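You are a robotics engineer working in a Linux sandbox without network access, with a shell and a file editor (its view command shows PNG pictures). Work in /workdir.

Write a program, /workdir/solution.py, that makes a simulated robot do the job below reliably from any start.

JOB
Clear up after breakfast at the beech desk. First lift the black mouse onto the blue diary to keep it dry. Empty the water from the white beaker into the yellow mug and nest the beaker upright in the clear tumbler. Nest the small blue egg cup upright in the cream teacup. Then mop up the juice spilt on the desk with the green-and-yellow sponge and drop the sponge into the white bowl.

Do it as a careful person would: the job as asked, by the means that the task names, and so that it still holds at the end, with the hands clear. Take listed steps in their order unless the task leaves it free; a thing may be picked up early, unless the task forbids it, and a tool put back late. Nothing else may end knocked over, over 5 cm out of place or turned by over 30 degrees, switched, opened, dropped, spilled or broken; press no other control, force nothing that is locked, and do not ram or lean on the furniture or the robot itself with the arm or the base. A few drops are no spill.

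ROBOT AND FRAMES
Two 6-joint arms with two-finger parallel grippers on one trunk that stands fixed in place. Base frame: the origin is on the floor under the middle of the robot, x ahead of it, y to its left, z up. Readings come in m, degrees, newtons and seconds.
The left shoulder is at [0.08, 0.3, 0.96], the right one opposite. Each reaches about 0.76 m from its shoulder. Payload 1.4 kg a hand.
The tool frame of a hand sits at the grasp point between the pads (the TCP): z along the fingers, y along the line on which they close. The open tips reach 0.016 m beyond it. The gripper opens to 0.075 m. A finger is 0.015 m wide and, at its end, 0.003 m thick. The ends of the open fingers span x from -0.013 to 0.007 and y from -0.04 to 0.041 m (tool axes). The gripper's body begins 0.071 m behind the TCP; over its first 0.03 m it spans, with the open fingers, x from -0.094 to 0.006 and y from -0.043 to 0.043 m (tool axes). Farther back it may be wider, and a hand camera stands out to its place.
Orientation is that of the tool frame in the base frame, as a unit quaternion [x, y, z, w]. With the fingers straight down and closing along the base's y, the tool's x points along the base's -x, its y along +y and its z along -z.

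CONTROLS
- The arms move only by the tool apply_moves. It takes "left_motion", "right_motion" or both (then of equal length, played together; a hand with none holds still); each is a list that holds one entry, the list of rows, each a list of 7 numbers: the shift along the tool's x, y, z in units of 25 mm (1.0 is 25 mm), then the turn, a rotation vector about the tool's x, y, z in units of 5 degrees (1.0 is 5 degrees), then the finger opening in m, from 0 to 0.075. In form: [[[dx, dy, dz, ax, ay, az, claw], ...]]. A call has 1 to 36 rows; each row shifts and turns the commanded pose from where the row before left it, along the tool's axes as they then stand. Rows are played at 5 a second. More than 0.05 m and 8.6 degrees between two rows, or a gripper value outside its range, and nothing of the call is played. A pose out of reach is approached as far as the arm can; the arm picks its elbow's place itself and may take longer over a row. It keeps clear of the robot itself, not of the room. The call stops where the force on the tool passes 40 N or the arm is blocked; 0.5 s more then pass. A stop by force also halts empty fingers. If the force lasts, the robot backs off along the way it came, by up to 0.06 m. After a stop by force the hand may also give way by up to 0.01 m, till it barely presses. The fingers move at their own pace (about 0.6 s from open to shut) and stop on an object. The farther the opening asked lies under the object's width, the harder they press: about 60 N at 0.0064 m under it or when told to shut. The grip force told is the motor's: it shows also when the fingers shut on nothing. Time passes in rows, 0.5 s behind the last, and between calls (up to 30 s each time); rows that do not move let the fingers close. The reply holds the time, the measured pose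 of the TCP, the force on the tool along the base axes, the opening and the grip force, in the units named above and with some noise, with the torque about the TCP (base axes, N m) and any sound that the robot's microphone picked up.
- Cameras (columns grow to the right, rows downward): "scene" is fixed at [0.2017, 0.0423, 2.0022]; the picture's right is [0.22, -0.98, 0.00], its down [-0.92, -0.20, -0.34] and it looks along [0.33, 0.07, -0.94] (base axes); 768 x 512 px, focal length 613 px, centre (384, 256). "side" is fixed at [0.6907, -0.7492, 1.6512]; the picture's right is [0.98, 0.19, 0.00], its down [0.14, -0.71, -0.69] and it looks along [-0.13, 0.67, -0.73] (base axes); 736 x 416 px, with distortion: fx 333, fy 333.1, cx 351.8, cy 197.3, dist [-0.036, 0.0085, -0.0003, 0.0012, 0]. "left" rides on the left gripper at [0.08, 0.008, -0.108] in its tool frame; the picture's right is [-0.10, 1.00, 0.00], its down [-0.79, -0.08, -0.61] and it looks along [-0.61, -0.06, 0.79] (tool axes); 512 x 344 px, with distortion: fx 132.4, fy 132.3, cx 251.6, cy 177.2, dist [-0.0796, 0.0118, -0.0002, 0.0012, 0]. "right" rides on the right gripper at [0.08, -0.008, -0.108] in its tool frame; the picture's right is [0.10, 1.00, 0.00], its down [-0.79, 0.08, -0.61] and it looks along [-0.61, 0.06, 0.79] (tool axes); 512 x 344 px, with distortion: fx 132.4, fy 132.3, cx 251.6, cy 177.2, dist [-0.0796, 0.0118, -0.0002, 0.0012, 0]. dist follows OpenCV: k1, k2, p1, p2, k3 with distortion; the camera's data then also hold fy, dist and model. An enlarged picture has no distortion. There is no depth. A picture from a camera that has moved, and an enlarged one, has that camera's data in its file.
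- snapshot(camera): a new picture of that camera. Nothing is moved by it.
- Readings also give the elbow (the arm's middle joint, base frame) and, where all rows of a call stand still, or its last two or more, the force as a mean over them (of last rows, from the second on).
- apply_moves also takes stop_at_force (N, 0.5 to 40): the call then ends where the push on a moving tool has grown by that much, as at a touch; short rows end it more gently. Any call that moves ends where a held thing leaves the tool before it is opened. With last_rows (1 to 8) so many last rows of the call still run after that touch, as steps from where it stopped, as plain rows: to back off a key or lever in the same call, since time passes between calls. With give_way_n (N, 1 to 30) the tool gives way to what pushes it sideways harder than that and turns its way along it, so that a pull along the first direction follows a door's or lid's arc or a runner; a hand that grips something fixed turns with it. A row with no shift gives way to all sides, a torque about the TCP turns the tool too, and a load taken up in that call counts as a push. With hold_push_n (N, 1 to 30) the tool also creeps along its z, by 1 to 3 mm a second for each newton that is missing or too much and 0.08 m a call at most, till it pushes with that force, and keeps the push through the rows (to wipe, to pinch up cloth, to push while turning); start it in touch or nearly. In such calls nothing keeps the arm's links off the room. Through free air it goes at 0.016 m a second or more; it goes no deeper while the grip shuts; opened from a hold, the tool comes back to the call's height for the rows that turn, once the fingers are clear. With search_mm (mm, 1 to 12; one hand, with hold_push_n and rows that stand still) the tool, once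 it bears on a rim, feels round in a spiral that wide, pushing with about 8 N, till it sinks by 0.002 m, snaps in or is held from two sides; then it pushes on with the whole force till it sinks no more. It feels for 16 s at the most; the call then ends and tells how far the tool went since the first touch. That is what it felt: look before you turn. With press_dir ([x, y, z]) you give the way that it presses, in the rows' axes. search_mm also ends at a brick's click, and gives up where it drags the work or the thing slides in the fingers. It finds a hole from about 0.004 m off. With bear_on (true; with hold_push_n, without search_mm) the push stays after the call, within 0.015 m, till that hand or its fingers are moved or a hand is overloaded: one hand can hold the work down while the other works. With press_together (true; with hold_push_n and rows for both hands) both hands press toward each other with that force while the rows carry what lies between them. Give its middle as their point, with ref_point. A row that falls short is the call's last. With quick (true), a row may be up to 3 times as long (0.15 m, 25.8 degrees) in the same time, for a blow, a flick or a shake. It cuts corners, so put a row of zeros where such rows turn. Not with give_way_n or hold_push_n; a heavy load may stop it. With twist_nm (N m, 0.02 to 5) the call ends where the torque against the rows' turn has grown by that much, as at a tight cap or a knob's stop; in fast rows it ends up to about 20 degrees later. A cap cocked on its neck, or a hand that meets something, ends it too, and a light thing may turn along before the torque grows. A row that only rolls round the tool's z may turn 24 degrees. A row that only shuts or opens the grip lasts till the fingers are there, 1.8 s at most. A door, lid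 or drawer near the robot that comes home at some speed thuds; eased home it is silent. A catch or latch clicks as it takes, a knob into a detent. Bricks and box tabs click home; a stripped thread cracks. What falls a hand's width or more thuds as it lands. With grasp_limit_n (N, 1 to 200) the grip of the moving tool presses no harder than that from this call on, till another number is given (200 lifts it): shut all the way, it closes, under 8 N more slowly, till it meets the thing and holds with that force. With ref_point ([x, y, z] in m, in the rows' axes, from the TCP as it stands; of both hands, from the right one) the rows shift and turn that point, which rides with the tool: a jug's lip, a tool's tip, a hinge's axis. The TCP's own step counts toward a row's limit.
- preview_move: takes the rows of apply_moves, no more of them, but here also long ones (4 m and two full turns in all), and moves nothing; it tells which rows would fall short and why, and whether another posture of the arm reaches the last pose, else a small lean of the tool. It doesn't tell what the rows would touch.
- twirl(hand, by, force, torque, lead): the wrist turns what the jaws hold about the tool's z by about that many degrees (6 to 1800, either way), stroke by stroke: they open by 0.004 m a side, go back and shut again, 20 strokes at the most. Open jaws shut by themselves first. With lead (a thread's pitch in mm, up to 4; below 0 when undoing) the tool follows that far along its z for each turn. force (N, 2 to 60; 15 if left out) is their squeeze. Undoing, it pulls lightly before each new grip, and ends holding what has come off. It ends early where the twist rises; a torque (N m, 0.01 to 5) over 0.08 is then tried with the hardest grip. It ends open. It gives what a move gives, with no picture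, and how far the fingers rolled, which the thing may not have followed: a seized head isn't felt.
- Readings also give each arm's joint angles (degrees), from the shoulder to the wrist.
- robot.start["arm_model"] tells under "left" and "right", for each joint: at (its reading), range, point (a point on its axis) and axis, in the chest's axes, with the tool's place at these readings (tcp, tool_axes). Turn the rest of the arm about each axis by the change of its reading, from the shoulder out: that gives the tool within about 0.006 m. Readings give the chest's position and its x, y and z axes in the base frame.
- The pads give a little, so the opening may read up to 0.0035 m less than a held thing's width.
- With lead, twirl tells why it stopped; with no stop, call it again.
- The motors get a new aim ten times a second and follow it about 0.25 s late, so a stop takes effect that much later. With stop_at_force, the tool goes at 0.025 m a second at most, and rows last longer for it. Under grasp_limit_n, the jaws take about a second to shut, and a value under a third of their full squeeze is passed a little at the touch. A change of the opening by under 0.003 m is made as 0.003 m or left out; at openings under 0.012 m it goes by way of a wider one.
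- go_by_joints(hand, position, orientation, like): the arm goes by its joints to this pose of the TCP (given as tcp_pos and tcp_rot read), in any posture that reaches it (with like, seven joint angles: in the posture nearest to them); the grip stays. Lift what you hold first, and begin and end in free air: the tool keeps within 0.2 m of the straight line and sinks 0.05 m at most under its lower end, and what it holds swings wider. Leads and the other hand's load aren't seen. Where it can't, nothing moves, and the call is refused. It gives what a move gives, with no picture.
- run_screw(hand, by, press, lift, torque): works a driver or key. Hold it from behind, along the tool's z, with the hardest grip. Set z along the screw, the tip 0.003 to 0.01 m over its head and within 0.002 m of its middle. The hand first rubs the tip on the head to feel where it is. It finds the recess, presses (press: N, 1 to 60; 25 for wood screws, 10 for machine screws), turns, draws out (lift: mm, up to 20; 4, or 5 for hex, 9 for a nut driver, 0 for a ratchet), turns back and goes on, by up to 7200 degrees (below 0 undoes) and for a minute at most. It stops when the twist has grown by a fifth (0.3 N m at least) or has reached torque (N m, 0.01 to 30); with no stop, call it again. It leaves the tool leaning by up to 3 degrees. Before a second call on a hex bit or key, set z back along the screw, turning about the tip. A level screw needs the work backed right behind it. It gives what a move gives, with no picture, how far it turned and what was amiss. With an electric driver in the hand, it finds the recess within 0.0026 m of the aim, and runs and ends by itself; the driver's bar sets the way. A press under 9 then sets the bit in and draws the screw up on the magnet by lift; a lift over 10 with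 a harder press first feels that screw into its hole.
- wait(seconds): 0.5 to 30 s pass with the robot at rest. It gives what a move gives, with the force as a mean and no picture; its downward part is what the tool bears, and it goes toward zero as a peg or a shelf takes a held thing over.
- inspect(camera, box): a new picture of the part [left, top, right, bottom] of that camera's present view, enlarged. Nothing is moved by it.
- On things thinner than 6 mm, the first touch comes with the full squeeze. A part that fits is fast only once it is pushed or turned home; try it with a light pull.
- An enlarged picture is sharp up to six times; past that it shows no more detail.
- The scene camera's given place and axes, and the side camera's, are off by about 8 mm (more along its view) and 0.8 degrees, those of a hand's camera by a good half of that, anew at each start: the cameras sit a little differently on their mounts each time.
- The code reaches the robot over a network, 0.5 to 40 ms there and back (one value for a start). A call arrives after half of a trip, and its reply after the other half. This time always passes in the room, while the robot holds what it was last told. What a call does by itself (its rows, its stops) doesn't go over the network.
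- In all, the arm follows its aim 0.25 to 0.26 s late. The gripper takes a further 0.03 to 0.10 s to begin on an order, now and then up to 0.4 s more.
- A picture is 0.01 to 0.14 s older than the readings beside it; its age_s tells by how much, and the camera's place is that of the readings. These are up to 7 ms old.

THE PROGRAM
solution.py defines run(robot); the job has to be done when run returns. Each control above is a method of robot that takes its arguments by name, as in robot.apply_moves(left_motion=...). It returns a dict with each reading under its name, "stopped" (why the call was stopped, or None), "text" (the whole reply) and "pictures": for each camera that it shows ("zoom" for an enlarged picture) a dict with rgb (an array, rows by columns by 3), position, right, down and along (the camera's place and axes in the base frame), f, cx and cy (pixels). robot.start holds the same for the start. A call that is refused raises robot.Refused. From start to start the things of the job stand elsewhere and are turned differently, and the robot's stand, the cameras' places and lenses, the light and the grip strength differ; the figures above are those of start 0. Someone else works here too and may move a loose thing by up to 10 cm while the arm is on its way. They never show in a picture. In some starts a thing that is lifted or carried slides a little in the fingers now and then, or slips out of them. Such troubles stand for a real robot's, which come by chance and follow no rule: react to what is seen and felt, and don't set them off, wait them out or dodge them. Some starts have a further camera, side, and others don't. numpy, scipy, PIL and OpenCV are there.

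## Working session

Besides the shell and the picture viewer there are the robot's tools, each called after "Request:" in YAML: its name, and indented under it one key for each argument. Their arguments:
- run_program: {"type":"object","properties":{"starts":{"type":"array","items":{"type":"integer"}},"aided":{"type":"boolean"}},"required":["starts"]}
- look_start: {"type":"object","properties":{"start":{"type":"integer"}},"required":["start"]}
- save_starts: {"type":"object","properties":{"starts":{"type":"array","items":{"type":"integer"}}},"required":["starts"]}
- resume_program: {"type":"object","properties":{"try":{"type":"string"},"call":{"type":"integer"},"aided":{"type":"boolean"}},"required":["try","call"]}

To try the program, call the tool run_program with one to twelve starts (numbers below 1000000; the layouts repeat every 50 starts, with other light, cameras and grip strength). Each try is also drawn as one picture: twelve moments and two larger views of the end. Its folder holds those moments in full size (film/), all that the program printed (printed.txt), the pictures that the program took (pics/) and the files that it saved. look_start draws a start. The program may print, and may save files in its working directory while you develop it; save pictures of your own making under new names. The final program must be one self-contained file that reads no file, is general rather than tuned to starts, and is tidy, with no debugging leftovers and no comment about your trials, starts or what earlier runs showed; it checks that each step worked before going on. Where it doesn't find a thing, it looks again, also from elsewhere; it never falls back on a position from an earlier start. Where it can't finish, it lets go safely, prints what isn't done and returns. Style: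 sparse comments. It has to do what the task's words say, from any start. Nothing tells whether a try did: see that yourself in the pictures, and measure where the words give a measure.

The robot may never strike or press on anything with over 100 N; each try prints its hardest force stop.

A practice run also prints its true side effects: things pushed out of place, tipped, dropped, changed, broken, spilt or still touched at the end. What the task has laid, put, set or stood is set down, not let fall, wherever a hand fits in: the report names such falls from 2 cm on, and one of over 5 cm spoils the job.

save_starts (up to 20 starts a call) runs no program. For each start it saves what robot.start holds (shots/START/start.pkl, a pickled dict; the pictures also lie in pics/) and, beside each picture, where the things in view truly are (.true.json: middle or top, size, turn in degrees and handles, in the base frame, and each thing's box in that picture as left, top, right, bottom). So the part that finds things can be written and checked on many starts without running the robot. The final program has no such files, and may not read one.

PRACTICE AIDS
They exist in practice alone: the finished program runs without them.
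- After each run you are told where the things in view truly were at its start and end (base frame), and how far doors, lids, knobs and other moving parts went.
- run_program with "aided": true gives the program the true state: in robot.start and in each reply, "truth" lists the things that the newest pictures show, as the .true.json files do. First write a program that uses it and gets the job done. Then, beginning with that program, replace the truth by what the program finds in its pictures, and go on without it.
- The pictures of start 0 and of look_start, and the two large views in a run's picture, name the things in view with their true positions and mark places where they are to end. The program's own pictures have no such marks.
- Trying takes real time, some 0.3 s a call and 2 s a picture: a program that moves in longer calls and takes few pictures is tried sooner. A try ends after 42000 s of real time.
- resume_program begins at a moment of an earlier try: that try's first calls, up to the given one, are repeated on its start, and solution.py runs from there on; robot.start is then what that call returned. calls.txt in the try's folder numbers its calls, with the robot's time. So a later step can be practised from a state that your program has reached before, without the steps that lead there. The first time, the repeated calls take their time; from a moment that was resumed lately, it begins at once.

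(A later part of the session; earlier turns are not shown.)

```bash
cd /workdir; sed -n 420,905p solution.py
```

```text
        elite = tries[np.argsort(-score)[:30]]
        best, middle = elite[0], elite[:10].mean(0)
        spread = np.cov(elite.T) + camera * 0.004
    return best


def fit(view, things, loose, camera=None, pivot=None, reaches=(9, 7, 5, 4, 3, 3), start=None, only=None):
    """Moves the view and the things till the outlines lie on the edges.

    loose gives, by name, how far a thing may shift and turn (six spreads); camera is the covariance of
    the view's shift and turn about pivot. Returns each thing's share of matched outline and the
    covariance that is left for the view.
    """
    free = [t for t in things if t.name in loose]
    size = 6 + 6 * len(free)
    prior = np.zeros((size, size))
    prior[:6, :6] = np.eye(6) * 1e12 if camera is None else np.linalg.inv(camera)
    for k, thing in enumerate(free):
        block = slice(6 + 6 * k, 12 + 6 * k)
        prior[block, block] = np.diag(1 / (np.array(loose[thing.name]) + 1e-6) ** 2)
    pivot = view.p.copy() if pivot is None else np.array(pivot)
    gone, normal, share = np.zeros(size), prior, {}
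    if start is not None:
        gone[:6] = start
        view.shift(start[:3], turn(start[3:]), pivot)
        pivot = pivot + start[:3]
    for reach in reaches:
        blocks = []
        for name, (P, g, offset, plain) in measure(view, things, reach, only).items():
            J = np.zeros((len(P), size))
            J[:, :6] = -np.c_[g, np.cross(P - pivot, g)]
            for k, thing in enumerate(free):
                if thing.name == name:
                    J[:, 6 + 6 * k:12 + 6 * k] = np.c_[g, np.cross(P - thing.p, g)]
            spread = np.hypot(0.7, 0.0005 * norm(g))
            blocks.append((name, J, offset, plain, spread))
        step, share = np.zeros(size), {}
        for soften in (1.0, 0.6, 0.4, 0.3):
            normal, pull = prior.copy(), -prior @ gone
            for name, J, offset, plain, spread in blocks:
                miss = offset - J @ step
                trust = plain / (1 + (miss / np.maximum(soften * reach * 0.6, 1.3 * spread)) ** 2) ** 2
                w = trust * min(1, 25 / len(J)) / np.maximum(spread, 0.15 * reach) ** 2
                normal += J.T @ (J * w[:, None])
                pull += J.T @ (w * offset)
                share[name] = (float(np.mean((np.abs(miss) < 2 * spread) & (plain > 0.2))), len(J))
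            step = np.linalg.solve(normal, pull)
        gone += step
        view.shift(step[:3], turn(step[3:6]), pivot)
        pivot = pivot + step[:3]
        for k, thing in enumerate(free):
            thing.p = thing.p + step[6 + 6 * k:9 + 6 * k]
            thing.R = turn(step[9 + 6 * k:12 + 6 * k]) @ thing.R
    return share, np.linalg.inv(normal)[:6, :6]


def agreement(view, things, only=None):
    """For each thing in sight: the share of its outline that lies on an edge of its colour, and the outline's size."""
    found = {}
    for name, (P, g, offset, plain) in measure(view, things, 4, only).items():
        near = np.abs(offset) < 2 * np.hypot(0.7, 0.0005 * norm(g))
        found[name] = float(np.mean(near * ramp(plain, 0.08, 0.35))), len(P)
    return found


# ---------------------------------------------------------------- the arm's geometry

DOWN = np.diag([-1.0, 1.0, -1.0])
OPEN = 0.075
NO = 1000.0


def tool(heading, pitch, bank=0.0):
    """Tool axes: fingers leaning by pitch toward heading, the closing line tilted by bank."""
    heading, pitch, bank = np.broadcast_arrays(heading, pitch, bank)
    return about(2, heading) @ about(0, bank) @ about(1, -pitch) @ DOWN


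class Chain:
    """Closed-form kinematics. Joints: heading, shoulder, elbow, wrist pitch, wrist yaw, roll."""

    def __init__(self, start, hand):
        model = start["arm_model"][hand]
        point = np.array(model["point"]) + start["chest position"]
        axis = unit(model["axis"])
        R = Rotation.from_matrix(np.array(model["tool_axes"]).T).as_matrix()
        tcp = np.array(model["tcp"]) + start["chest position"]
        wrist = point[6] + axis[6] * ((point[5] - point[6]) @ axis[6])
        self.base = point[0] * [1, 1, 0]
        self.wrist = R.T @ (wrist - tcp)
        flat = about(2, -bearing(wrist - self.base))
        shoulder, elbow, hinge, wrist = ((np.array([point[1], point[3], point[4], wrist]) - self.base) @ flat.T)[:, ::2]
        self.shoulder = shoulder
        self.upper, self.fore, self.neck = norm(elbow - shoulder), norm(hinge - elbow), norm(wrist - hinge)
        z = flat @ R[:, 2]
        now = np.cumsum(np.array(model["at"])[[1, 3, 4]])
        self.zero = now + [bearing(elbow - shoulder), bearing(hinge - elbow), bearing([-z[2], z[0]])]
        limits = np.array(model["range"], float)[[0, 1, 3, 4, 5, 6]]
        limits[0], limits[1, 0] = (-80, 80), -45
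        limits[4] -= limits[4].mean()
        self.low, self.high = limits.T

    def forward(self, q):
        """TCP, tool axes, and the joints' places and axes."""
        q = np.asarray(q, float)
        angle = np.radians(self.zero - np.cumsum(q[..., 1:4], -1))[..., None]
        out = level(q[..., 0])
        side = np.cross(UP, out)
        shoulder = self.base + out * self.shoulder[0] + UP * self.shoulder[1]
        elbow = shoulder + self.upper * (out * np.cos(angle[..., 0, :]) + UP * np.sin(angle[..., 0, :]))
        hinge = elbow + self.fore * (out * np.cos(angle[..., 1, :]) + UP * np.sin(angle[..., 1, :]))
        neck = out * np.sin(angle[..., 2, :]) - UP * np.cos(angle[..., 2, :])
        wrist = hinge + self.neck * neck
        R = (about(2, q[..., 0]) @ about(1, -np.degrees(angle[..., 2, 0])) @ about(0, q[..., 4])
             @ DOWN @ about(2, q[..., 5]))
        places = np.stack([self.base + 0 * out, shoulder, elbow, hinge, wrist, wrist], -2)
        axes = np.stack([UP + 0 * out, side, side, side, np.cross(neck, side), R[..., 2]], -2)
        return wrist - R @ self.wrist, R, places, axes

    def inverse(self, p, R):
        """Joints for a pose, and how many degrees they keep from their ends (below zero: out of reach)."""
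        wrist = p + R @ self.wrist - self.base
        heading = np.degrees(np.arctan2(wrist[..., 1], wrist[..., 0]))
        local = about(2, -heading) @ R
        pitch = np.arctan2(local[..., 0, 2], -local[..., 2, 2])
        yaw = np.degrees(np.arcsin(np.clip(local[..., 1, 2], -1, 1)))
        roll = np.degrees(np.arctan2(local[..., 1, 0], local[..., 1, 1]))
        x = norm(wrist[..., :2]) - self.neck * np.sin(pitch) - self.shoulder[0]
        z = wrist[..., 2] + self.neck * np.cos(pitch) - self.shoulder[1]
        span = np.hypot(x, z)
        bend = np.arccos(np.clip((span ** 2 - self.upper ** 2 - self.fore ** 2) / (2 * self.upper * self.fore), -1, 1))
        # A straight elbow may fold the wrong way.
        bend = np.maximum(bend, np.radians(15))
        upper = np.arctan2(z, x) + np.arctan2(self.fore * np.sin(bend), self.upper + self.fore * np.cos(bend))
        sums = self.zero - np.degrees(np.stack([upper, upper - bend, pitch], -1))
        q = np.concatenate([heading[..., None], np.diff(sums, axis=-1, prepend=0), yaw[..., None], roll[..., None]], -1)
        spare = np.minimum(q - self.low, self.high - q).min(-1)
        return q, np.minimum(spare, (self.upper + self.fore - 0.011 - span) * 215)


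@functools.lru_cache(64)
def hand_points(width, camera_side):
    """Balls (x, y, z, radius) that fill the hand, in tool axes, and how many of them are the fingers'."""
    fingers, rest = [], []
    for side in (-1, 1):
        for z, far, thick in ((0.0145, -0.008, 0.003), (0.008, -0.015, 0.004), (0.0, -0.022, 0.005),
                              (-0.01, -0.029, 0.008), (-0.022, -0.038, 0.012), (-0.034, -0.05, 0.018),
                              (-0.046, -0.066, 0.024)):
            r = thick / 2
            across = np.linspace(0.006 - r, far + r, 3 if z > -0.03 else 4)
            fingers += [[x, side * (width / 2 + r), z, r] for x in across]
        rest += [[x, side * (width / 2 + y), -0.062, 0.01] for x in np.linspace(-0.085, -0.003, 6)
                 for y in (0.008, 0.022)]
    rest += [[x, y, -0.086, 0.015] for x in np.linspace(-0.08, -0.008, 4) for y in (-0.029, 0, 0.029)]
    rest += [[-0.044, 0, z, 0.031] for z in (-0.115, -0.14)] + [[-0.044, 0, -0.175, 0.042], [-0.083, 0, -0.113, 0.022]]
    rest += [[x, camera_side * 0.008 * (x + 0.044) / 0.13, -0.12, 0.008] for x in np.linspace(-0.005, 0.07, 6)]
    rest += [[0.087, camera_side * 0.009, -0.118, 0.018]]
    return np.array(fingers + rest), len(fingers)


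def hand_blocks(width):
    """Convex blocks that cover what the hand hides from its own camera."""
    blocks = [np.array([[x, y, z] for x in (-0.094, 0.008) for y in (-0.07, 0.07) for z in (-0.056, -0.1)])]
    for side in (-1, 1):
        levels = ((0.017, -0.011, 0.004), (0.0, -0.025, 0.007), (-0.06, -0.09, 0.032))
        blocks.append(np.array([[x, side * (width / 2 + y), z] for z, far, thick in levels
                                for x in (far, 0.007) for y in (-0.001, thick)]))
    return blocks


def tool_view(picture, p, R):
    """A hand camera's picture with the camera's place in tool axes."""
    view = View(picture)
    view.p, view.R = R.T @ (view.p - p), R.T @ view.R
    return view


def mount_error(view, width):
    """Where the hand camera sits against its given place, from the fingertips in its picture."""
    fingers = [Thing("finger" + sign, [0, float(sign + "0.5") * width, 0]) for sign in "-+"]
    given = view.p.copy()
    spread = np.diag(np.r_[[0.004] * 3, [0.004] * 3] ** 2)
    start = search(view, fingers, spread, np.zeros(3))
    share, _ = fit(view, fingers, {}, spread, np.zeros(3), start=start)
    return view.p - given, min(share.get(f.name, (0, 0))[0] for f in fingers)


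# ---------------------------------------------------------------- the desk from above

AREA = np.array([[0.9, 0.84, DESK], [0.36, -0.84, DESK]])
NAMES = ("diary", "bowl", "teacup", "mug", "tumbler", "beaker", "egg cup", "mouse", "sponge")
CUPS = NAMES[1:7]
CLUTTER_HEIGHT = 0.04
FAR = 0.85


def flattened(view, lift=0.0, pixel=0.001):
    """A view redrawn as if its camera looked straight down on the desk."""
    place = view.p + UP * lift
    f = (place[2] - DESK) / pixel
    size = tuple(np.round((AREA[0] - AREA[1])[1::-1] / pixel).astype(int))
    centre = (AREA[0] - place)[1::-1] / pixel
    rays = view.R.T @ np.array([[0, -1, centre[1]], [-1, 0, centre[0]], [0, 0, -f]])
    warp = np.array([[view.f, 0, view.centre[0]], [0, view.f, view.centre[1]], [0, 0, 1]]) @ rays
    shown = cv2.blur(np.pad(1 - view.hidden[3:-3, 3:-3], 3), (5, 5))
    rgb, shown = (cv2.warpPerspective(image, warp, size, flags=cv2.INTER_LINEAR | cv2.WARP_INVERSE_MAP)
                  for image in (view.raw, shown))
    ahead = rays[2, 0] * np.arange(size[0]) + rays[2, 1] * np.arange(size[1])[:, None] + rays[2, 2] > 0
    picture = dict(rgb=rgb, f=f, cx=centre[0] + 0.5, cy=centre[1] + 0.5, position=place,
                   right=[0, -1, 0], down=[-1, 0, 0], along=[0, 0, -1])
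    return picture, (shown * ahead).astype(np.float32)


def plan_view(views, lift=0.0):
    """Views from one place joined into one that looks straight down; later ones lie on top of the first."""
    joined, shown = flattened(views[0], lift)
    for view in views[1:]:
        picture, weight = flattened(view, lift)
        if weight.sum() > 100:
            rgb, weight = picture["rgb"], weight[..., None]
            gain = (joined["rgb"] * weight).sum((0, 1)) / (rgb * weight).sum((0, 1))
            joined["rgb"] += (np.minimum(rgb * gain, 255) - joined["rgb"]) * weight
    view = View(joined)
    view.hidden[shown < 0.5] = 1
    return view


def peaks(score, count, apart):
    score, found = score.copy(), []
    for _ in range(count):
        _, value, _, at = cv2.minMaxLoc(score)
        found.append((value, at))
        cv2.circle(score, at, apart, -1, -1)
    return found


def round_patch(rim, weights):
    """Points of the desk within the circle that goes round a rim, and how much of the rim keeps to a circle."""
    rows = np.c_[2 * rim[:, :2], np.ones(len(rim)), norm(rim[:, :2]) ** 2] * weights[:, None]
    middle = np.r_[np.linalg.lstsq(rows[:, :3], rows[:, 3], rcond=None)[0][:2], DESK]
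    radii = norm(rim - middle)
    usual, large = np.percentile(radii[weights > 0.5], (50, 90))
    points = middle + np.array(grid(*[np.arange(-0.06, 0.061, 0.003)] * 2, [0])).T
    return points[norm(points - middle) < large + 0.003], np.mean(weights * ramp(np.abs(radii - usual), 0.007, 0.004))


class Finder:
    """Looks for things in a plan view."""

    STEP = 2

    def __init__(self, view):
        self.view = view
        small = self.shrink(view.rgb)
        dx, dy = (cv2.Sobel(small, -1, *order) / 4 / (0.5 * norm(small)[..., None] + 40) for order in ((1, 0), (0, 1)))
        strength = (dx * dx + dy * dy).sum(-1) + 0.07 ** 2
        self.edges = (dx * dx - dy * dy).sum(-1) / strength, 2 * (dx * dy).sum(-1) / strength
        self.like = {name: self.shrink(like * (1 - view.hidden)) for name, like in view.like.items()}

    def shrink(self, image):
        return cv2.resize(image, None, fx=1 / self.STEP, fy=1 / self.STEP, interpolation=cv2.INTER_AREA)

    def grid(self, z, extent):
        pixel = self.STEP * (self.view.p[2] - z) / self.view.f
        n = int(extent / pixel) + 1
        down, right = np.mgrid[-n:n + 1, -n:n + 1].astype(np.float32) * pixel
        return -down, -right

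    def mean(self, image, kernel):
        return cv2.filter2D(image, -1, kernel.astype(np.float32) / kernel.sum(), borderType=cv2.BORDER_CONSTANT)

    def place(self, at, z, foot):
        return self.view.on_plane((np.array(at) + 0.5) * self.STEP - 0.5, z) * [1, 1, 0] + UP * foot

    def cups(self, name, foot):
        cup = Thing(name, UP * foot)
        x, y = self.grid(cup.top[2], cup.radius + 0.02)
        r = np.hypot(x, y) + 1e-6
        ring = np.exp(-0.5 * ((r - cup.radius + 0.001) / 0.0015) ** 2)
        kernels = (y * y - x * x) / r ** 2, 2 * x * y / r ** 2
        score = sum(cv2.filter2D(e, -1, (ring * k / ring.sum()).astype(np.float32))
                    for e, k in zip(self.edges, kernels))
        if name != "tumbler":
            score *= ramp(self.mean(self.like["white"], r < cup.radius - 0.003), 0.0, 0.4)
        if name in ("mug", "egg cup"):
            coloured = ramp(self.mean(self.like[HUE[name]], r < cup.radius + 0.015), -0.01, 0.05)
            # Seen from right above, a cup shows none of its colour.
            score *= np.maximum(coloured, 0.7 * ramp(score, 0.72, 0.84))
        return [(value, Thing(name, self.place(at, cup.top[2], foot)))
                for value, at in peaks(score, 5, 12) if value > 0.12]

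    def blocks(self, name, foot):
        half = PIECES[name][0].max(0)
        z = foot + half[2] * (0.5 if name == "mouse" else 1)
        x, y = self.grid(z, norm(half[:2]) + 0.01)
        scores, yaws = [], np.arange(0, 180, 7.5 if name == "diary" else 15)
        for yaw in yaws:
            c, s, _ = level(yaw)
            a, b = np.abs(c * x + s * y), np.abs(c * y - s * x)
            inner, outer = ((np.hypot if name == "mouse" else np.maximum)(a / (half[0] + m), b / (half[1] + m)) < 1
                            for m in (0, 0.009))
            kernel = inner / inner.sum() - (outer & ~inner) / (outer & ~inner).sum()
            scores.append(cv2.filter2D(self.like[HUE[name]], -1, kernel.astype(np.float32)))
        best = np.argmax(scores, 0)
        return [(value, Thing(name, self.place(at, z, foot), about(2, yaws[best[at[::-1]]])))
                for value, at in peaks(np.max(scores, 0), 3, 25) if value > 0.2]

    def tries(self, name, foot=DESK):
        return (self.cups if name in CUPS else self.blocks)(name, foot)

    def confirm(self, rough, others):
        """Fits a thing to the picture, from other starts too if need be: how well it lies there, and the thing."""
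        loose, best = {rough.name: [0.01, 0.01, 0, 0, 0, 0 if rough.name in CUPS else 0.2]}, (0.0, rough)
        for skew, wide in ((0, ()), (0, (22, 15)), (-12, (15,)), (12, (15,))):
            thing = rough.moved(R=about(2, skew) @ rough.R)
            fit(self.view, [thing, *others], loose, reaches=(*wide, 9, 6, 4, 3), only=thing.name)
            share, size = agreement(self.view, [thing, *others], thing.name).get(thing.name, (0, 0))
            best = max(best, (share * min(1, size / 20), thing), key=lambda pair: pair[0])
            if best[0] > 0.9 or rough.name in CUPS:
                break
        return best

    def find(self, name, others, to_beat, before):
        """The likeliest place of a thing that stands on the desk, apart from the others."""
        best = 0.62, None
        for value, rough in self.tries(name):
            if value > to_beat and all(gap(other, rough.p + UP * 0.01) > 0.012 for other in others):
                share, thing = self.confirm(rough, others)
                stayed = before is not None and norm(before.p - thing.p) < 0.01
                score = share + 0.3 * value + 0.15 * stayed - 0.3 * ramp(thing.p[0], 0.75, 0.82)
                best = max(best, (score, thing), key=lambda pair: pair[0])
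        return best[1]

    def guest(self, name, host):
        """How plainly the thing stands on or in its host, and the thing there."""
        for value, thing in self.tries(name, host.p[2] + FLOOR[host.name]) if host else ():
            x, y, _ = np.abs((thing.p - host.p) @ host.R)
            if host.name == "diary":
                inside = x < 0.08 and y < 0.035
            else:
                inside = np.hypot(x, y) < host.radius - 0.6 * thing.radius
            if inside and value > 0.3:
                return value, thing
        return 0.0, None

    def handle(self, cup, things):
        angles = np.arange(0, 360, 4.0)
        points = cup.p + level(angles)[:, None] * (cup.radius + np.linspace(0.008, 0.022, 5))[:, None]
        bodies = self.covered([thing.moved(handle=False) for thing in things], 2)
        like = self.view.like[HUE[cup.name]] * (1 - bodies) + 0.25 * bodies
        score = sum(sample(like, self.view.project(points + UP * cup.height * part)).mean(1)
                    for part in (0.4, 0.6, 0.8))
        beside = np.maximum(np.roll(score, 6), np.roll(score, -6))
        return float(angles[np.argmax(score + np.roll(score, 1) + np.roll(score, -1) - 2 * beside)])

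    def covered(self, things, margin):
        mask = np.zeros_like(self.view.hidden)
        for thing in things:
            for piece in thing.pieces() + thing.handle_piece():
                paint(self.view, mask, piece)
        return cv2.dilate(mask, disc(margin))

    def height_error(self, things):
        """By how much the camera is higher than given, from the sizes of the things."""
        rows = []
        for name, (P, g, offset, plain) in measure(self.view, things, 4).items():
            if name in ("diary", "bowl", "teacup", "mug", "beaker"):
                lever = np.sum(g * (P - P.mean(0)) * [1, 1, 0], 1)
                shifts = np.c_[g[:, :2]] * np.sqrt(plain)[:, None]
                both = np.c_[lever, offset] * np.sqrt(plain)[:, None]
                rows.append(both - shifts @ np.linalg.lstsq(shifts, both, rcond=None)[0])
        lever, offset = np.concatenate(rows + [[[100.0, 0.0]]]).T
        return -float(lever @ offset / (lever @ lever)) * (self.view.p[2] - DESK)

    def front_edge(self):
        """A point of the desk's front edge, and the level direction from it onto the desk."""
        heading, x = grid(np.arange(-10, 10, 0.25), np.arange(AREA[1, 0], 0.62, 0.001))
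        middle, inward = np.c_[x, 0 * x, DESK + 0 * x], level(heading)
        points = middle[:, None] + np.cross(UP, inward)[:, None] * np.linspace(-0.55, 0.6, 24)[:, None]
        step = self.view.like["wood"] * np.log(self.view.rgb[..., 1] + 20)
        inside, beyond = (sample(step, self.view.project(points + inward[:, None] * d)) for d in (0.002, -0.002))
        k = np.argmax((inside - beyond).mean(1))
        return middle[k], inward[k]

    def ground(self):
        down, right = np.indices(self.view.hidden.shape)
        return self.view.on_plane(np.dstack([right, down]), DESK)

    def on_desk(self, edge, margin):
        return (self.ground - edge[0]) @ edge[1] > margin

    def desk_points(self, mask):
        return self.ground[::3, ::3][mask[::3, ::3] > 0]

    def clutter(self, things, edge):
        """Distance from whatever else stands on the desk."""
        other = (self.view.like["wood"] < 0.3) & (self.covered(things, 9) < 0.5) & self.on_desk(edge, 0.03)
        other = cv2.morphologyEx((other & (self.view.hidden < 0.5)).astype(np.uint8), cv2.MORPH_OPEN, disc(5))
        return cv2.distanceTransform(1 - other, cv2.DIST_L2, 5) * (self.view.p[2] - DESK) / self.view.f

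    def bare(self, things, edge):
        """Where the desk's own top is seen."""
        bare = (self.view.like["wood"] > 0.3) & (self.covered(things, 3) < 0.5) & self.on_desk(edge, 0.002)
        bare = cv2.morphologyEx((bare & (self.view.hidden < 0.5)).astype(np.uint8), cv2.MORPH_CLOSE, disc(2))
        return cv2.erode(bare, disc(3)).astype(np.float32)

    def puddle(self, things, edge):
        """The roundish patch that is more orange than the wood and has a sharp rim: how plain it is, and its points."""
        bare, tint = self.bare(things, edge), cv2.GaussianBlur(self.view.tint, (0, 0), 1.2)
        r = np.hypot(*self.grid(DESK, 0.06))
        score = 0
        for sign, zone in ((1, r < 0.036), (-1, (r > 0.044) & (r < 0.058))):
            share = self.mean(self.shrink(bare), zone)
            score = score + sign * self.mean(self.shrink(tint * bare), zone) / (share + 0.001) - (share < 0.3)
        best = 0.0, None
        for value, at in peaks(score, 16, 20):
            middle = self.place(at, DESK, DESK)
            spokes = middle + level(np.arange(0, 360, 6.0))[:, None] * np.arange(0.022, 0.072, 0.001)[:, None]
            along, seen = (sample(image, self.view.project(spokes), 0) for image in (tint, bare))
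            fall = (along[:, :-5] - along[:, 5:]) * (seen[:, :-5] * seen[:, 5:] > 0.9)
            sharp = ramp(fall.max(1) - np.maximum(np.median(fall, 1), 0), 0.03, 0.06)
            if np.mean(sharp > 0.5) > 0.3 and middle[0] < 0.76 and abs(middle[1]) < 0.7:
                points, share = round_patch(spokes[np.arange(len(spokes)), fall.argmax(1) + 5], sharp)
                best = max(best, (share * ramp(value, 0.0, 0.03), points), key=lambda pair: pair[0])
        return best

    def wet(self, things, edge):
        """Points of the desk by thin lines that are grey or cross the wood's grain, as a liquid's rim does."""
        bare, stroke = self.bare(things, edge), np.ones((1, 7), np.uint8)
        light = cv2.GaussianBlur(np.log(self.view.raw[..., 1] + 4), (3, 0), 0.5, sigmaY=1.1)
        cues = (cv2.morphologyEx(light, cv2.MORPH_CLOSE, stroke) - cv2.morphologyEx(light, cv2.MORPH_OPEN, stroke),
                cv2.morphologyEx(cv2.GaussianBlur(self.view.tint, (0, 0), 0.7), cv2.MORPH_BLACKHAT, disc(5)))
        plain = sum(cue * bare / max(np.percentile(cue[bare > 0], 80), 0.009) for cue in cues)
        rims = cv2.dilate((cv2.GaussianBlur(plain, (0, 0), 1) > 4.7).astype(np.uint8), disc(4))
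        return self.desk_points(rims)

    def splash(self, things, edge, source):
        """Points of the largest group of grey patches, as water makes on the wood, near a source."""
        grey = cv2.morphologyEx(cv2.GaussianBlur(self.view.tint, (0, 0), 1.0), cv2.MORPH_BLACKHAT, disc(20)) > 0.1
        grey &= (self.bare(things, edge) > 0) & self.on_desk(edge, 0.015) & (norm(self.ground - source) < 0.25)
        grey = cv2.morphologyEx(grey.astype(np.uint8), cv2.MORPH_OPEN, disc(3))
        _, groups = cv2.connectedComponents(cv2.dilate(grey, disc(20)))
        return self.desk_points(grey * (groups == np.bincount(groups[grey > 0], minlength=1).argmax()))


class Scene:
    """What stands where."""

    def __init__(self):
        self.things = {}
        self.hosts = {}
        self.view = self.edge = self.clutter = None

    def without(self, name):
        rest = copy.copy(self)
        rest.things = {other: thing for other, thing in self.things.items() if other != name}
        return rest

    def adding(self, thing):
        more = copy.copy(self)
        more.things = {**self.things, thing.name: thing}
        return more

    def clutter_gap(self, points):
        flat = points.reshape(-1, 3) * [1, 1, 0] + UP * DESK
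        right, down = np.clip(np.round(self.view.project(flat)), 0, self.view.size - 1).astype(int).T
        beside = self.clutter[down, right].reshape(points.shape[:-1]) - 0.001
        return outside(beside, points[..., 2] - DESK - CLUTTER_HEIGHT)

    def gaps(self, points, skip=(), hollow=()):
        """How far the points are from everything but the desk top."""
        least = np.minimum(self.clutter_gap(points), FAR - points[..., 0])
        for name, thing in self.things.items():
            if name not in skip:
                near = norm(points - thing.p) < thing.radius + thing.height + 0.06
                if near.any():
                    least[near] = np.minimum(least[near], gap(thing, points[near], name in hollow))
        return least

    def desk_gaps(self, points):
        return outside(points[..., 2] - DESK, (self.edge[0] - points) @ self.edge[1])


# ---------------------------------------------------------------- moving a hand
```

```bash
cd /workdir; sed -n 905,1200p solution.py
```

```text
PLAY = np.array([0.24, 0.72, 0.38, 0.3, 0.28, 0.22])
STRETCH_RATE = 0.5
SAFE_SLIDE = {"mouse": 0.014, "beaker": 0.011, "egg cup": 0.011, "sponge": 0.018}
WIDE_BOX, FINGER_BOX = [60, 0, 450, 262], [165, 130, 345, 250]


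class Offsets:
    """Kalman filter of how far the hands truly lie from their readings, in the overhead picture's frame.

    The state holds that frame's own shift, turn and stretch, and for each arm the joints' offsets,
    their sag, the tool's offset and a rest that holds only near the last look.
    """

    FRAME = [0.015, 0.015, 0.001, 0.012, 0.003, 0.003, 0.002]
    JOINTS = [0.5, 1.4, 1.6, 2.0, 1.2, 1.4]
    SAG = [1.5, 1.5, 0.4]
    TOOL = [0.0015] * 3 + [0.006] * 3
    REST = [0.002] * 3 + [0.01] * 3

    def __init__(self):
        spreads = np.array(self.FRAME + 2 * (self.JOINTS + self.SAG + self.TOOL + self.REST))
        self.mean, self.cov = 0 * spreads, np.diag(spreads ** 2)
        self.last = {}

    def block(self, hand):
        first = 7 if hand.name == "left" else 28
        return np.r_[:7, first:first + 21]

    def features(self, hand, q):
        p, R, places, axes = hand.chain.forward(q)
        joints = np.radians(np.concatenate([np.cross(axes, p[..., None, :] - places), axes], -1)).swapaxes(-1, -2)
        H = np.zeros(joints.shape[:-1] + (28,))
        x, y = p[..., 0] - 0.6, p[..., 1]
        H[..., :3, :3] = np.eye(3)
        H[..., 0, 3], H[..., 1, 3], H[..., 5, 3] = -y, x, 1
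        H[..., 0, 4], H[..., 1, 5], H[..., 0, 6], H[..., 1, 6] = x, y, y, x
        H[..., 7:13] = joints
        lever = norm((places[..., 4, :] - hand.chain.base)[..., :2]) - 0.45
        load = np.stack([lever, lever, norm(R[..., :2, 2]) - 0.6], -1)
        H[..., 13:16] = joints[..., 1:4] * load[..., None, :]
        H[..., :3, 16:19] = H[..., 3:, 19:22] = R
        H[..., 22:] = np.eye(6)
        return H

    def at(self, hand, q):
        return self.features(hand, q) @ self.mean[self.block(hand)]

    def fade(self, hand, q):
        """Forgets the rest as the arm goes elsewhere. Returns the covariance of the offset there."""
        block = self.block(hand)
        keep, rest = 0.8 * np.exp(-norm(q - self.last.get(hand.name, q)) / 25), block[-6:]
        self.last[hand.name] = q
        self.mean[rest] *= keep
        self.cov[rest] *= keep
        self.cov[:, rest] *= keep
        self.cov[rest, rest] += (1 - keep ** 2) * np.square(self.REST)
        H = self.features(hand, q)
        return H @ self.cov[np.ix_(block, block)] @ H.T

    def learn(self, hand, q, change, left):
        block, H = self.block(hand), self.features(hand, q)
        before = H @ self.cov[np.ix_(block, block)] @ H.T
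        gain = self.cov[:, block] @ H.T @ np.linalg.inv(before)
        self.mean += gain @ change
        self.cov += gain @ (left - before) @ gain.T


def between(a, b, t):
    """Poses on the straight way from a to b."""
    t = np.asarray(t)[..., None]
    return a[0] + t * (b[0] - a[0]), a[1] @ turn(t * turn_of(a[1].T @ b[1]))


def way_length(a, b):
    """Length of the way between two poses, a turn counted by the arc of the hand's edge."""
    return float(max(norm(b[0] - a[0]), 0.3 * norm(turn_of(a[1].T @ b[1]))))


def listed(p, R):
    """The shape of an array of poses, and their places and axes as plain lists."""
    shape = np.broadcast_shapes(p.shape[:-1], R.shape[:-2])
    return shape, np.broadcast_to(p, shape + (3,)).reshape(-1, 3), np.broadcast_to(R, shape + (3, 3)).reshape(-1, 3, 3)


def surface_points(name):
    if name in PROFILES:
        profile = [point for part in PROFILES[name] for point in part]
        radii, heights = np.array(sorted(profile, key=lambda point: point[1])).T
        z = np.linspace(0, heights.max(), 7)
        return lathe(zip(np.interp(z, heights, radii), z), 12)
    piece = PIECES[name][0]
    return piece[np.linspace(0, len(piece) - 1, 67).astype(int)]


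class Hand:
    """One arm. Its poses are true ones, as far as the looks have shown, not the motors' readings.

    aim holds the commanded joints, rest where friction leaves them, and bias what the readings show beyond that.
    """

    def __init__(self, robot, name, offsets):
        self.robot, self.name, self.offsets = robot, name, offsets
        self.side = 1 if name == "left" else -1
        self.chain = Chain(robot.start, name)
        self.reading = robot.start
        self.opening = min(self.width, OPEN)
        self.mount = self.held = self.held_width = self.first_held = None
        self.restart()

    def restart(self):
        self.aim = self.rest = self.q
        self.bias, self.gain = np.zeros(6), 1.0

    @property
    def width(self):
        return float(self.reading[self.name + "_width"])

    @property
    def read(self):
        place, quaternion = self.reading[self.name + "_tcp_pos"], self.reading[self.name + "_tcp_rot"]
        return np.array(place), Rotation.from_quat(quaternion).as_matrix()

    @property
    def q(self):
        return self.chain.inverse(*self.read)[0]

    @property
    def pose(self):
        (p, R), offset = self.read, self.offsets.at(self, self.q)
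        return p + offset[:3], turn(offset[3:]) @ R

    def carried(self, pose=None):
        p, R = pose or self.pose
        return self.held.moved(p + R @ self.held.p, R @ self.held.R)

    def carried_at(self, pose):
        thing = self.carried(pose)
        return thing.p, thing.R

    def has_slid(self):
        """Whether the held thing has slid so far toward the fingertips that the hold is unsafe."""
        first, now = (held.p @ held.R[:, 2] for held in (self.first_held, self.held))
        return first - now > SAFE_SLIDE[self.held.name]

    def outward(self, p):
        return bearing(p - self.chain.base)

    def joints(self, p, R, bias=0.0):
        """Joints that bring the hand to true poses, and the degrees they have to spare."""
        shape, p, R = listed(p, R)
        q, spare = self.chain.inverse(p, R)
        near = spare > -12
        for _ in range(2 if near.any() else 0):
            offset = self.offsets.at(self, q[near]) + bias
            q[near], spare[near] = self.chain.inverse(p[near] - offset[:, :3], turn(-offset[:, 3:]) @ R[near])
        return q.reshape(shape + (6,)), spare.reshape(shape)

    def room(self, scene, p, R, width, held=None, touch=(), hollow=()):
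        """For each pose, how far the fingers, the rest of the hand and its load keep from everything.

        The fingers may touch what is named in touch.
        """
        balls, fingers = hand_points(width, self.side)
        points = p[:, None] + balls[:, :3] @ R.swapaxes(1, 2)
        ends = np.minimum(scene.gaps(points[:, :fingers], touch, hollow), 2 * scene.desk_gaps(points[:, :fingers]))
        body = np.minimum(scene.gaps(points[:, fingers:], (), hollow), scene.desk_gaps(points[:, fingers:]))
        rooms = [(ends - balls[:fingers, 3]).min(1), (body - balls[fingers:, 3]).min(1), np.ones(len(p))]
        if held:
            load = p[:, None] + (surface_points(held.name) @ held.R.T + held.p) @ R.swapaxes(1, 2)
            rooms[2] = np.minimum(scene.gaps(load, touch, hollow), scene.desk_gaps(load)).min(1)
        return np.array(rooms)

    def strain(self, scene, p, R, width, held=None, touch=(), hollow=(), wanted=(0.012, 0.025, 0.012)):
        """The cost of poses: it grows as room or reach gets scarce, and is huge where there is none."""
        shape, p, R = listed(p, R)
        spare = self.joints(p, R)[1]
        cost = np.where(spare < 0, NO * (1 - spare), 4 * ramp(spare, 7, 0) ** 2)
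        ok = spare >= 0
        if ok.any():
            rooms = self.room(scene, p[ok], R[ok], width, held, touch, hollow)
            lack = np.maximum(1 - rooms / np.array(wanted)[:, None], 0)
            cost[ok] += np.sum(np.where(lack > 1, NO * lack, 8 * lack ** 3), 0)
        return cost.reshape(shape)

    def play(self, aims, **options):
        """Commands these joints, one row for each."""
        places, axes = self.chain.forward(np.array([self.aim, *aims]))[:2]
        rows = []
        for a, b in zip(zip(places, axes), zip(places[1:], axes[1:])):
            rotation = turn_of(a[1].T @ b[1])
            count = int(max(norm(b[0] - a[0]) / 0.049, np.degrees(norm(rotation)) / 8.5)) + 1
            for R in between(a, b, np.arange(count) / count)[1]:
                rows.append([*((b[0] - a[0]) @ R / 0.025 / count), *(np.degrees(rotation) / 5 / count), self.opening])
        for first in range(0, len(rows), 36):
            motion = {self.name + "_motion": [np.array(rows[first:first + 36]).tolist()]}
            self.reading = self.robot.apply_moves(**motion, **options)
            if self.reading["stopped"] or "out of reach" in self.reading["text"]:
                self.restart()
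                if "left the tool" in (self.reading["stopped"] or ""):
                    self.held = None
                raise Trouble("the %s hand was stopped: %s" % (self.name, self.reading["stopped"] or "out of reach"))
        for self.aim in aims:
            self.rest = np.clip(self.rest, self.aim - PLAY, self.aim + PLAY)
        if self.held and self.width < 0.55 * self.held_width:
            raise Trouble("the %s has slipped out" % self.held.name)

    def way(self, poses, speed):
        """Joints, one set for each row, along the poses. It starts and ends gently, and is slow near full stretch."""
        (p, R), offset = self.chain.forward(self.rest)[:2], self.offsets.at(self, self.rest) + self.bias
        poses = [(p + offset[:3], turn(offset[3:]) @ R), *poses]
        legs = [between(a, b, np.arange(1, 21) / 20) for a, b in zip(poses, poses[1:])]
        q = self.joints(*(np.concatenate(part) for part in zip(*legs)), self.bias)[0]
        q = np.r_[[self.rest], np.clip(q, self.chain.low + PLAY, self.chain.high - PLAY)]
        seconds = np.repeat([way_length(a, b) / 20 / speed for a, b in zip(poses, poses[1:])], 20)
        stretch = 1 / np.sin(np.radians(q[:, 2] / 2))
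        clock = np.r_[0, np.cumsum(np.maximum(seconds, np.abs(np.diff(stretch)) / STRETCH_RATE) + 1e-6)] / 0.2
        ease = min(clock[-1], 3)
        count = max(int(np.ceil(clock[-1] + ease)), 3)
        pace = np.minimum(np.minimum(np.arange(1, count + 1), np.arange(count, 0, -1)), ease + 1)
        return np.stack([np.interp(np.cumsum(pace) / pace.sum() * clock[-1], clock, joint) for joint in q.T], 1)

    def move(self, *poses, speed=0.15, pressing=False):
        """Goes through the poses, with the joints' play taken up ahead."""
        lead, before, aims = self.aim - self.rest, self.rest, []
        for q in self.way(poses, speed):
            lead = np.clip(lead + np.clip(8 * (q - before), -PLAY, PLAY), -PLAY, PLAY)
            aims.append(q + lead)
            before = q
        self.play(aims)
        if not pressing:
            (p, R), (read_p, read_R) = self.chain.forward(self.rest)[:2], self.read
            news = np.r_[read_p - p, turn_of(read_R @ R.T)] - self.bias
            self.bias = self.bias + news * (0.8 if norm(news[:3]) > 0.009 else self.gain)
            self.gain = max(self.gain / (1 + self.gain), 0.35)

    def rise(self, height, speed=0.1):
        p, R = self.pose
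        self.move((p + UP * height, R), speed=speed)

    def grip(self, opening, **options):
        """Moves the fingers, with the joints eased so that the hand does not creep meanwhile."""
        self.play([(self.aim + self.rest) / 2, self.rest])
        self.opening, self.gain = float(np.clip(opening, 0, OPEN)), 0.6
        self.play([self.rest] * 2, **options)

    def lowest(self, R, held):
        """How far the hand and its load reach below the TCP."""
        balls = hand_points(OPEN, self.side)[0]
        points = np.r_[balls[:, :3], surface_points(held.name) @ held.R.T + held.p] if held else balls[:, :3]
        return float(np.max(-points @ R[2]))

    def route(self, scene, start, goal, width, held=None, margin=0.02):
        """The cheapest of several ways over the things between two poses, and its cost."""
        best = None
        over_all = DESK + 0.115 + max(self.lowest(start[1], held), self.lowest(goal[1], held))
        for height in (0, *(DESK + np.arange(0.08, 0.27, 0.02))):
            for back in (0, 0.04, 0.09):
                if 0 < height < min(start[0][2], goal[0][2]):
                    continue
                corners = [(p + UP * max(height - p[2], 0) - back * level(self.outward(p)), R)
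                           for p, R in (start, goal)]
                poses = [start, *corners, goal]
                lengths = [way_length(a, b) for a, b in zip(poses, poses[1:])]
                cost = 8 * sum(lengths) + 25 * lengths[1] * ramp(over_all - min(p[2] for p, _ in corners), 0, 0.06)
                if best and cost > best[1]:
                    continue
                counts = [int(length / 0.02) + 1 for length in lengths]
                legs = [between(a, b, (np.arange(n) + 0.5) / n)
                        for a, b, n in zip(poses, poses[1:], counts) if way_length(a, b) > 1e-4]
                if legs:
                    p, R = (np.concatenate(part) for part in zip(*legs))
                    cost += 0.4 * self.strain(scene, p, R, width, held, wanted=(margin, margin + 0.01, margin)).sum()
                    if held:
                        # A load is kept over the desk.
                        cost += ramp((p + R @ held.p - scene.edge[0]) @ scene.edge[1], 0.035, -0.005).sum()
                if not best or cost < best[1]:
                    best = poses[1:], cost
        return best

    def free_route(self, scene, goal, must=False):
        poses, cost = self.route(scene, self.pose, goal, self.width, self.held)
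        if cost > NO and not must:
            raise Trouble("no free way for the %s hand" % self.name)
        return poses

    def travel(self, scene, goal, speed, must=False):
        self.move(*self.free_route(scene, goal, must), speed=speed)


# ---------------------------------------------------------------- planning

TIP_HEIGHT = {"mouse": 0.008, "beaker": 0.07, "egg cup": 0.037, "sponge": 0.01}
GRIP_FORCE = {"mouse": 30, "beaker": 45, "egg cup": 20, "sponge": 12}
GRIP_WIDTH = {"mouse": 0.064, "beaker": 0.063, "egg cup": 0.048, "sponge": 0.05}
FLOOR = {"diary": 0.02, "tumbler": 0.012, "teacup": 0.007, "bowl": 0.021, "spot": 0.0}
```

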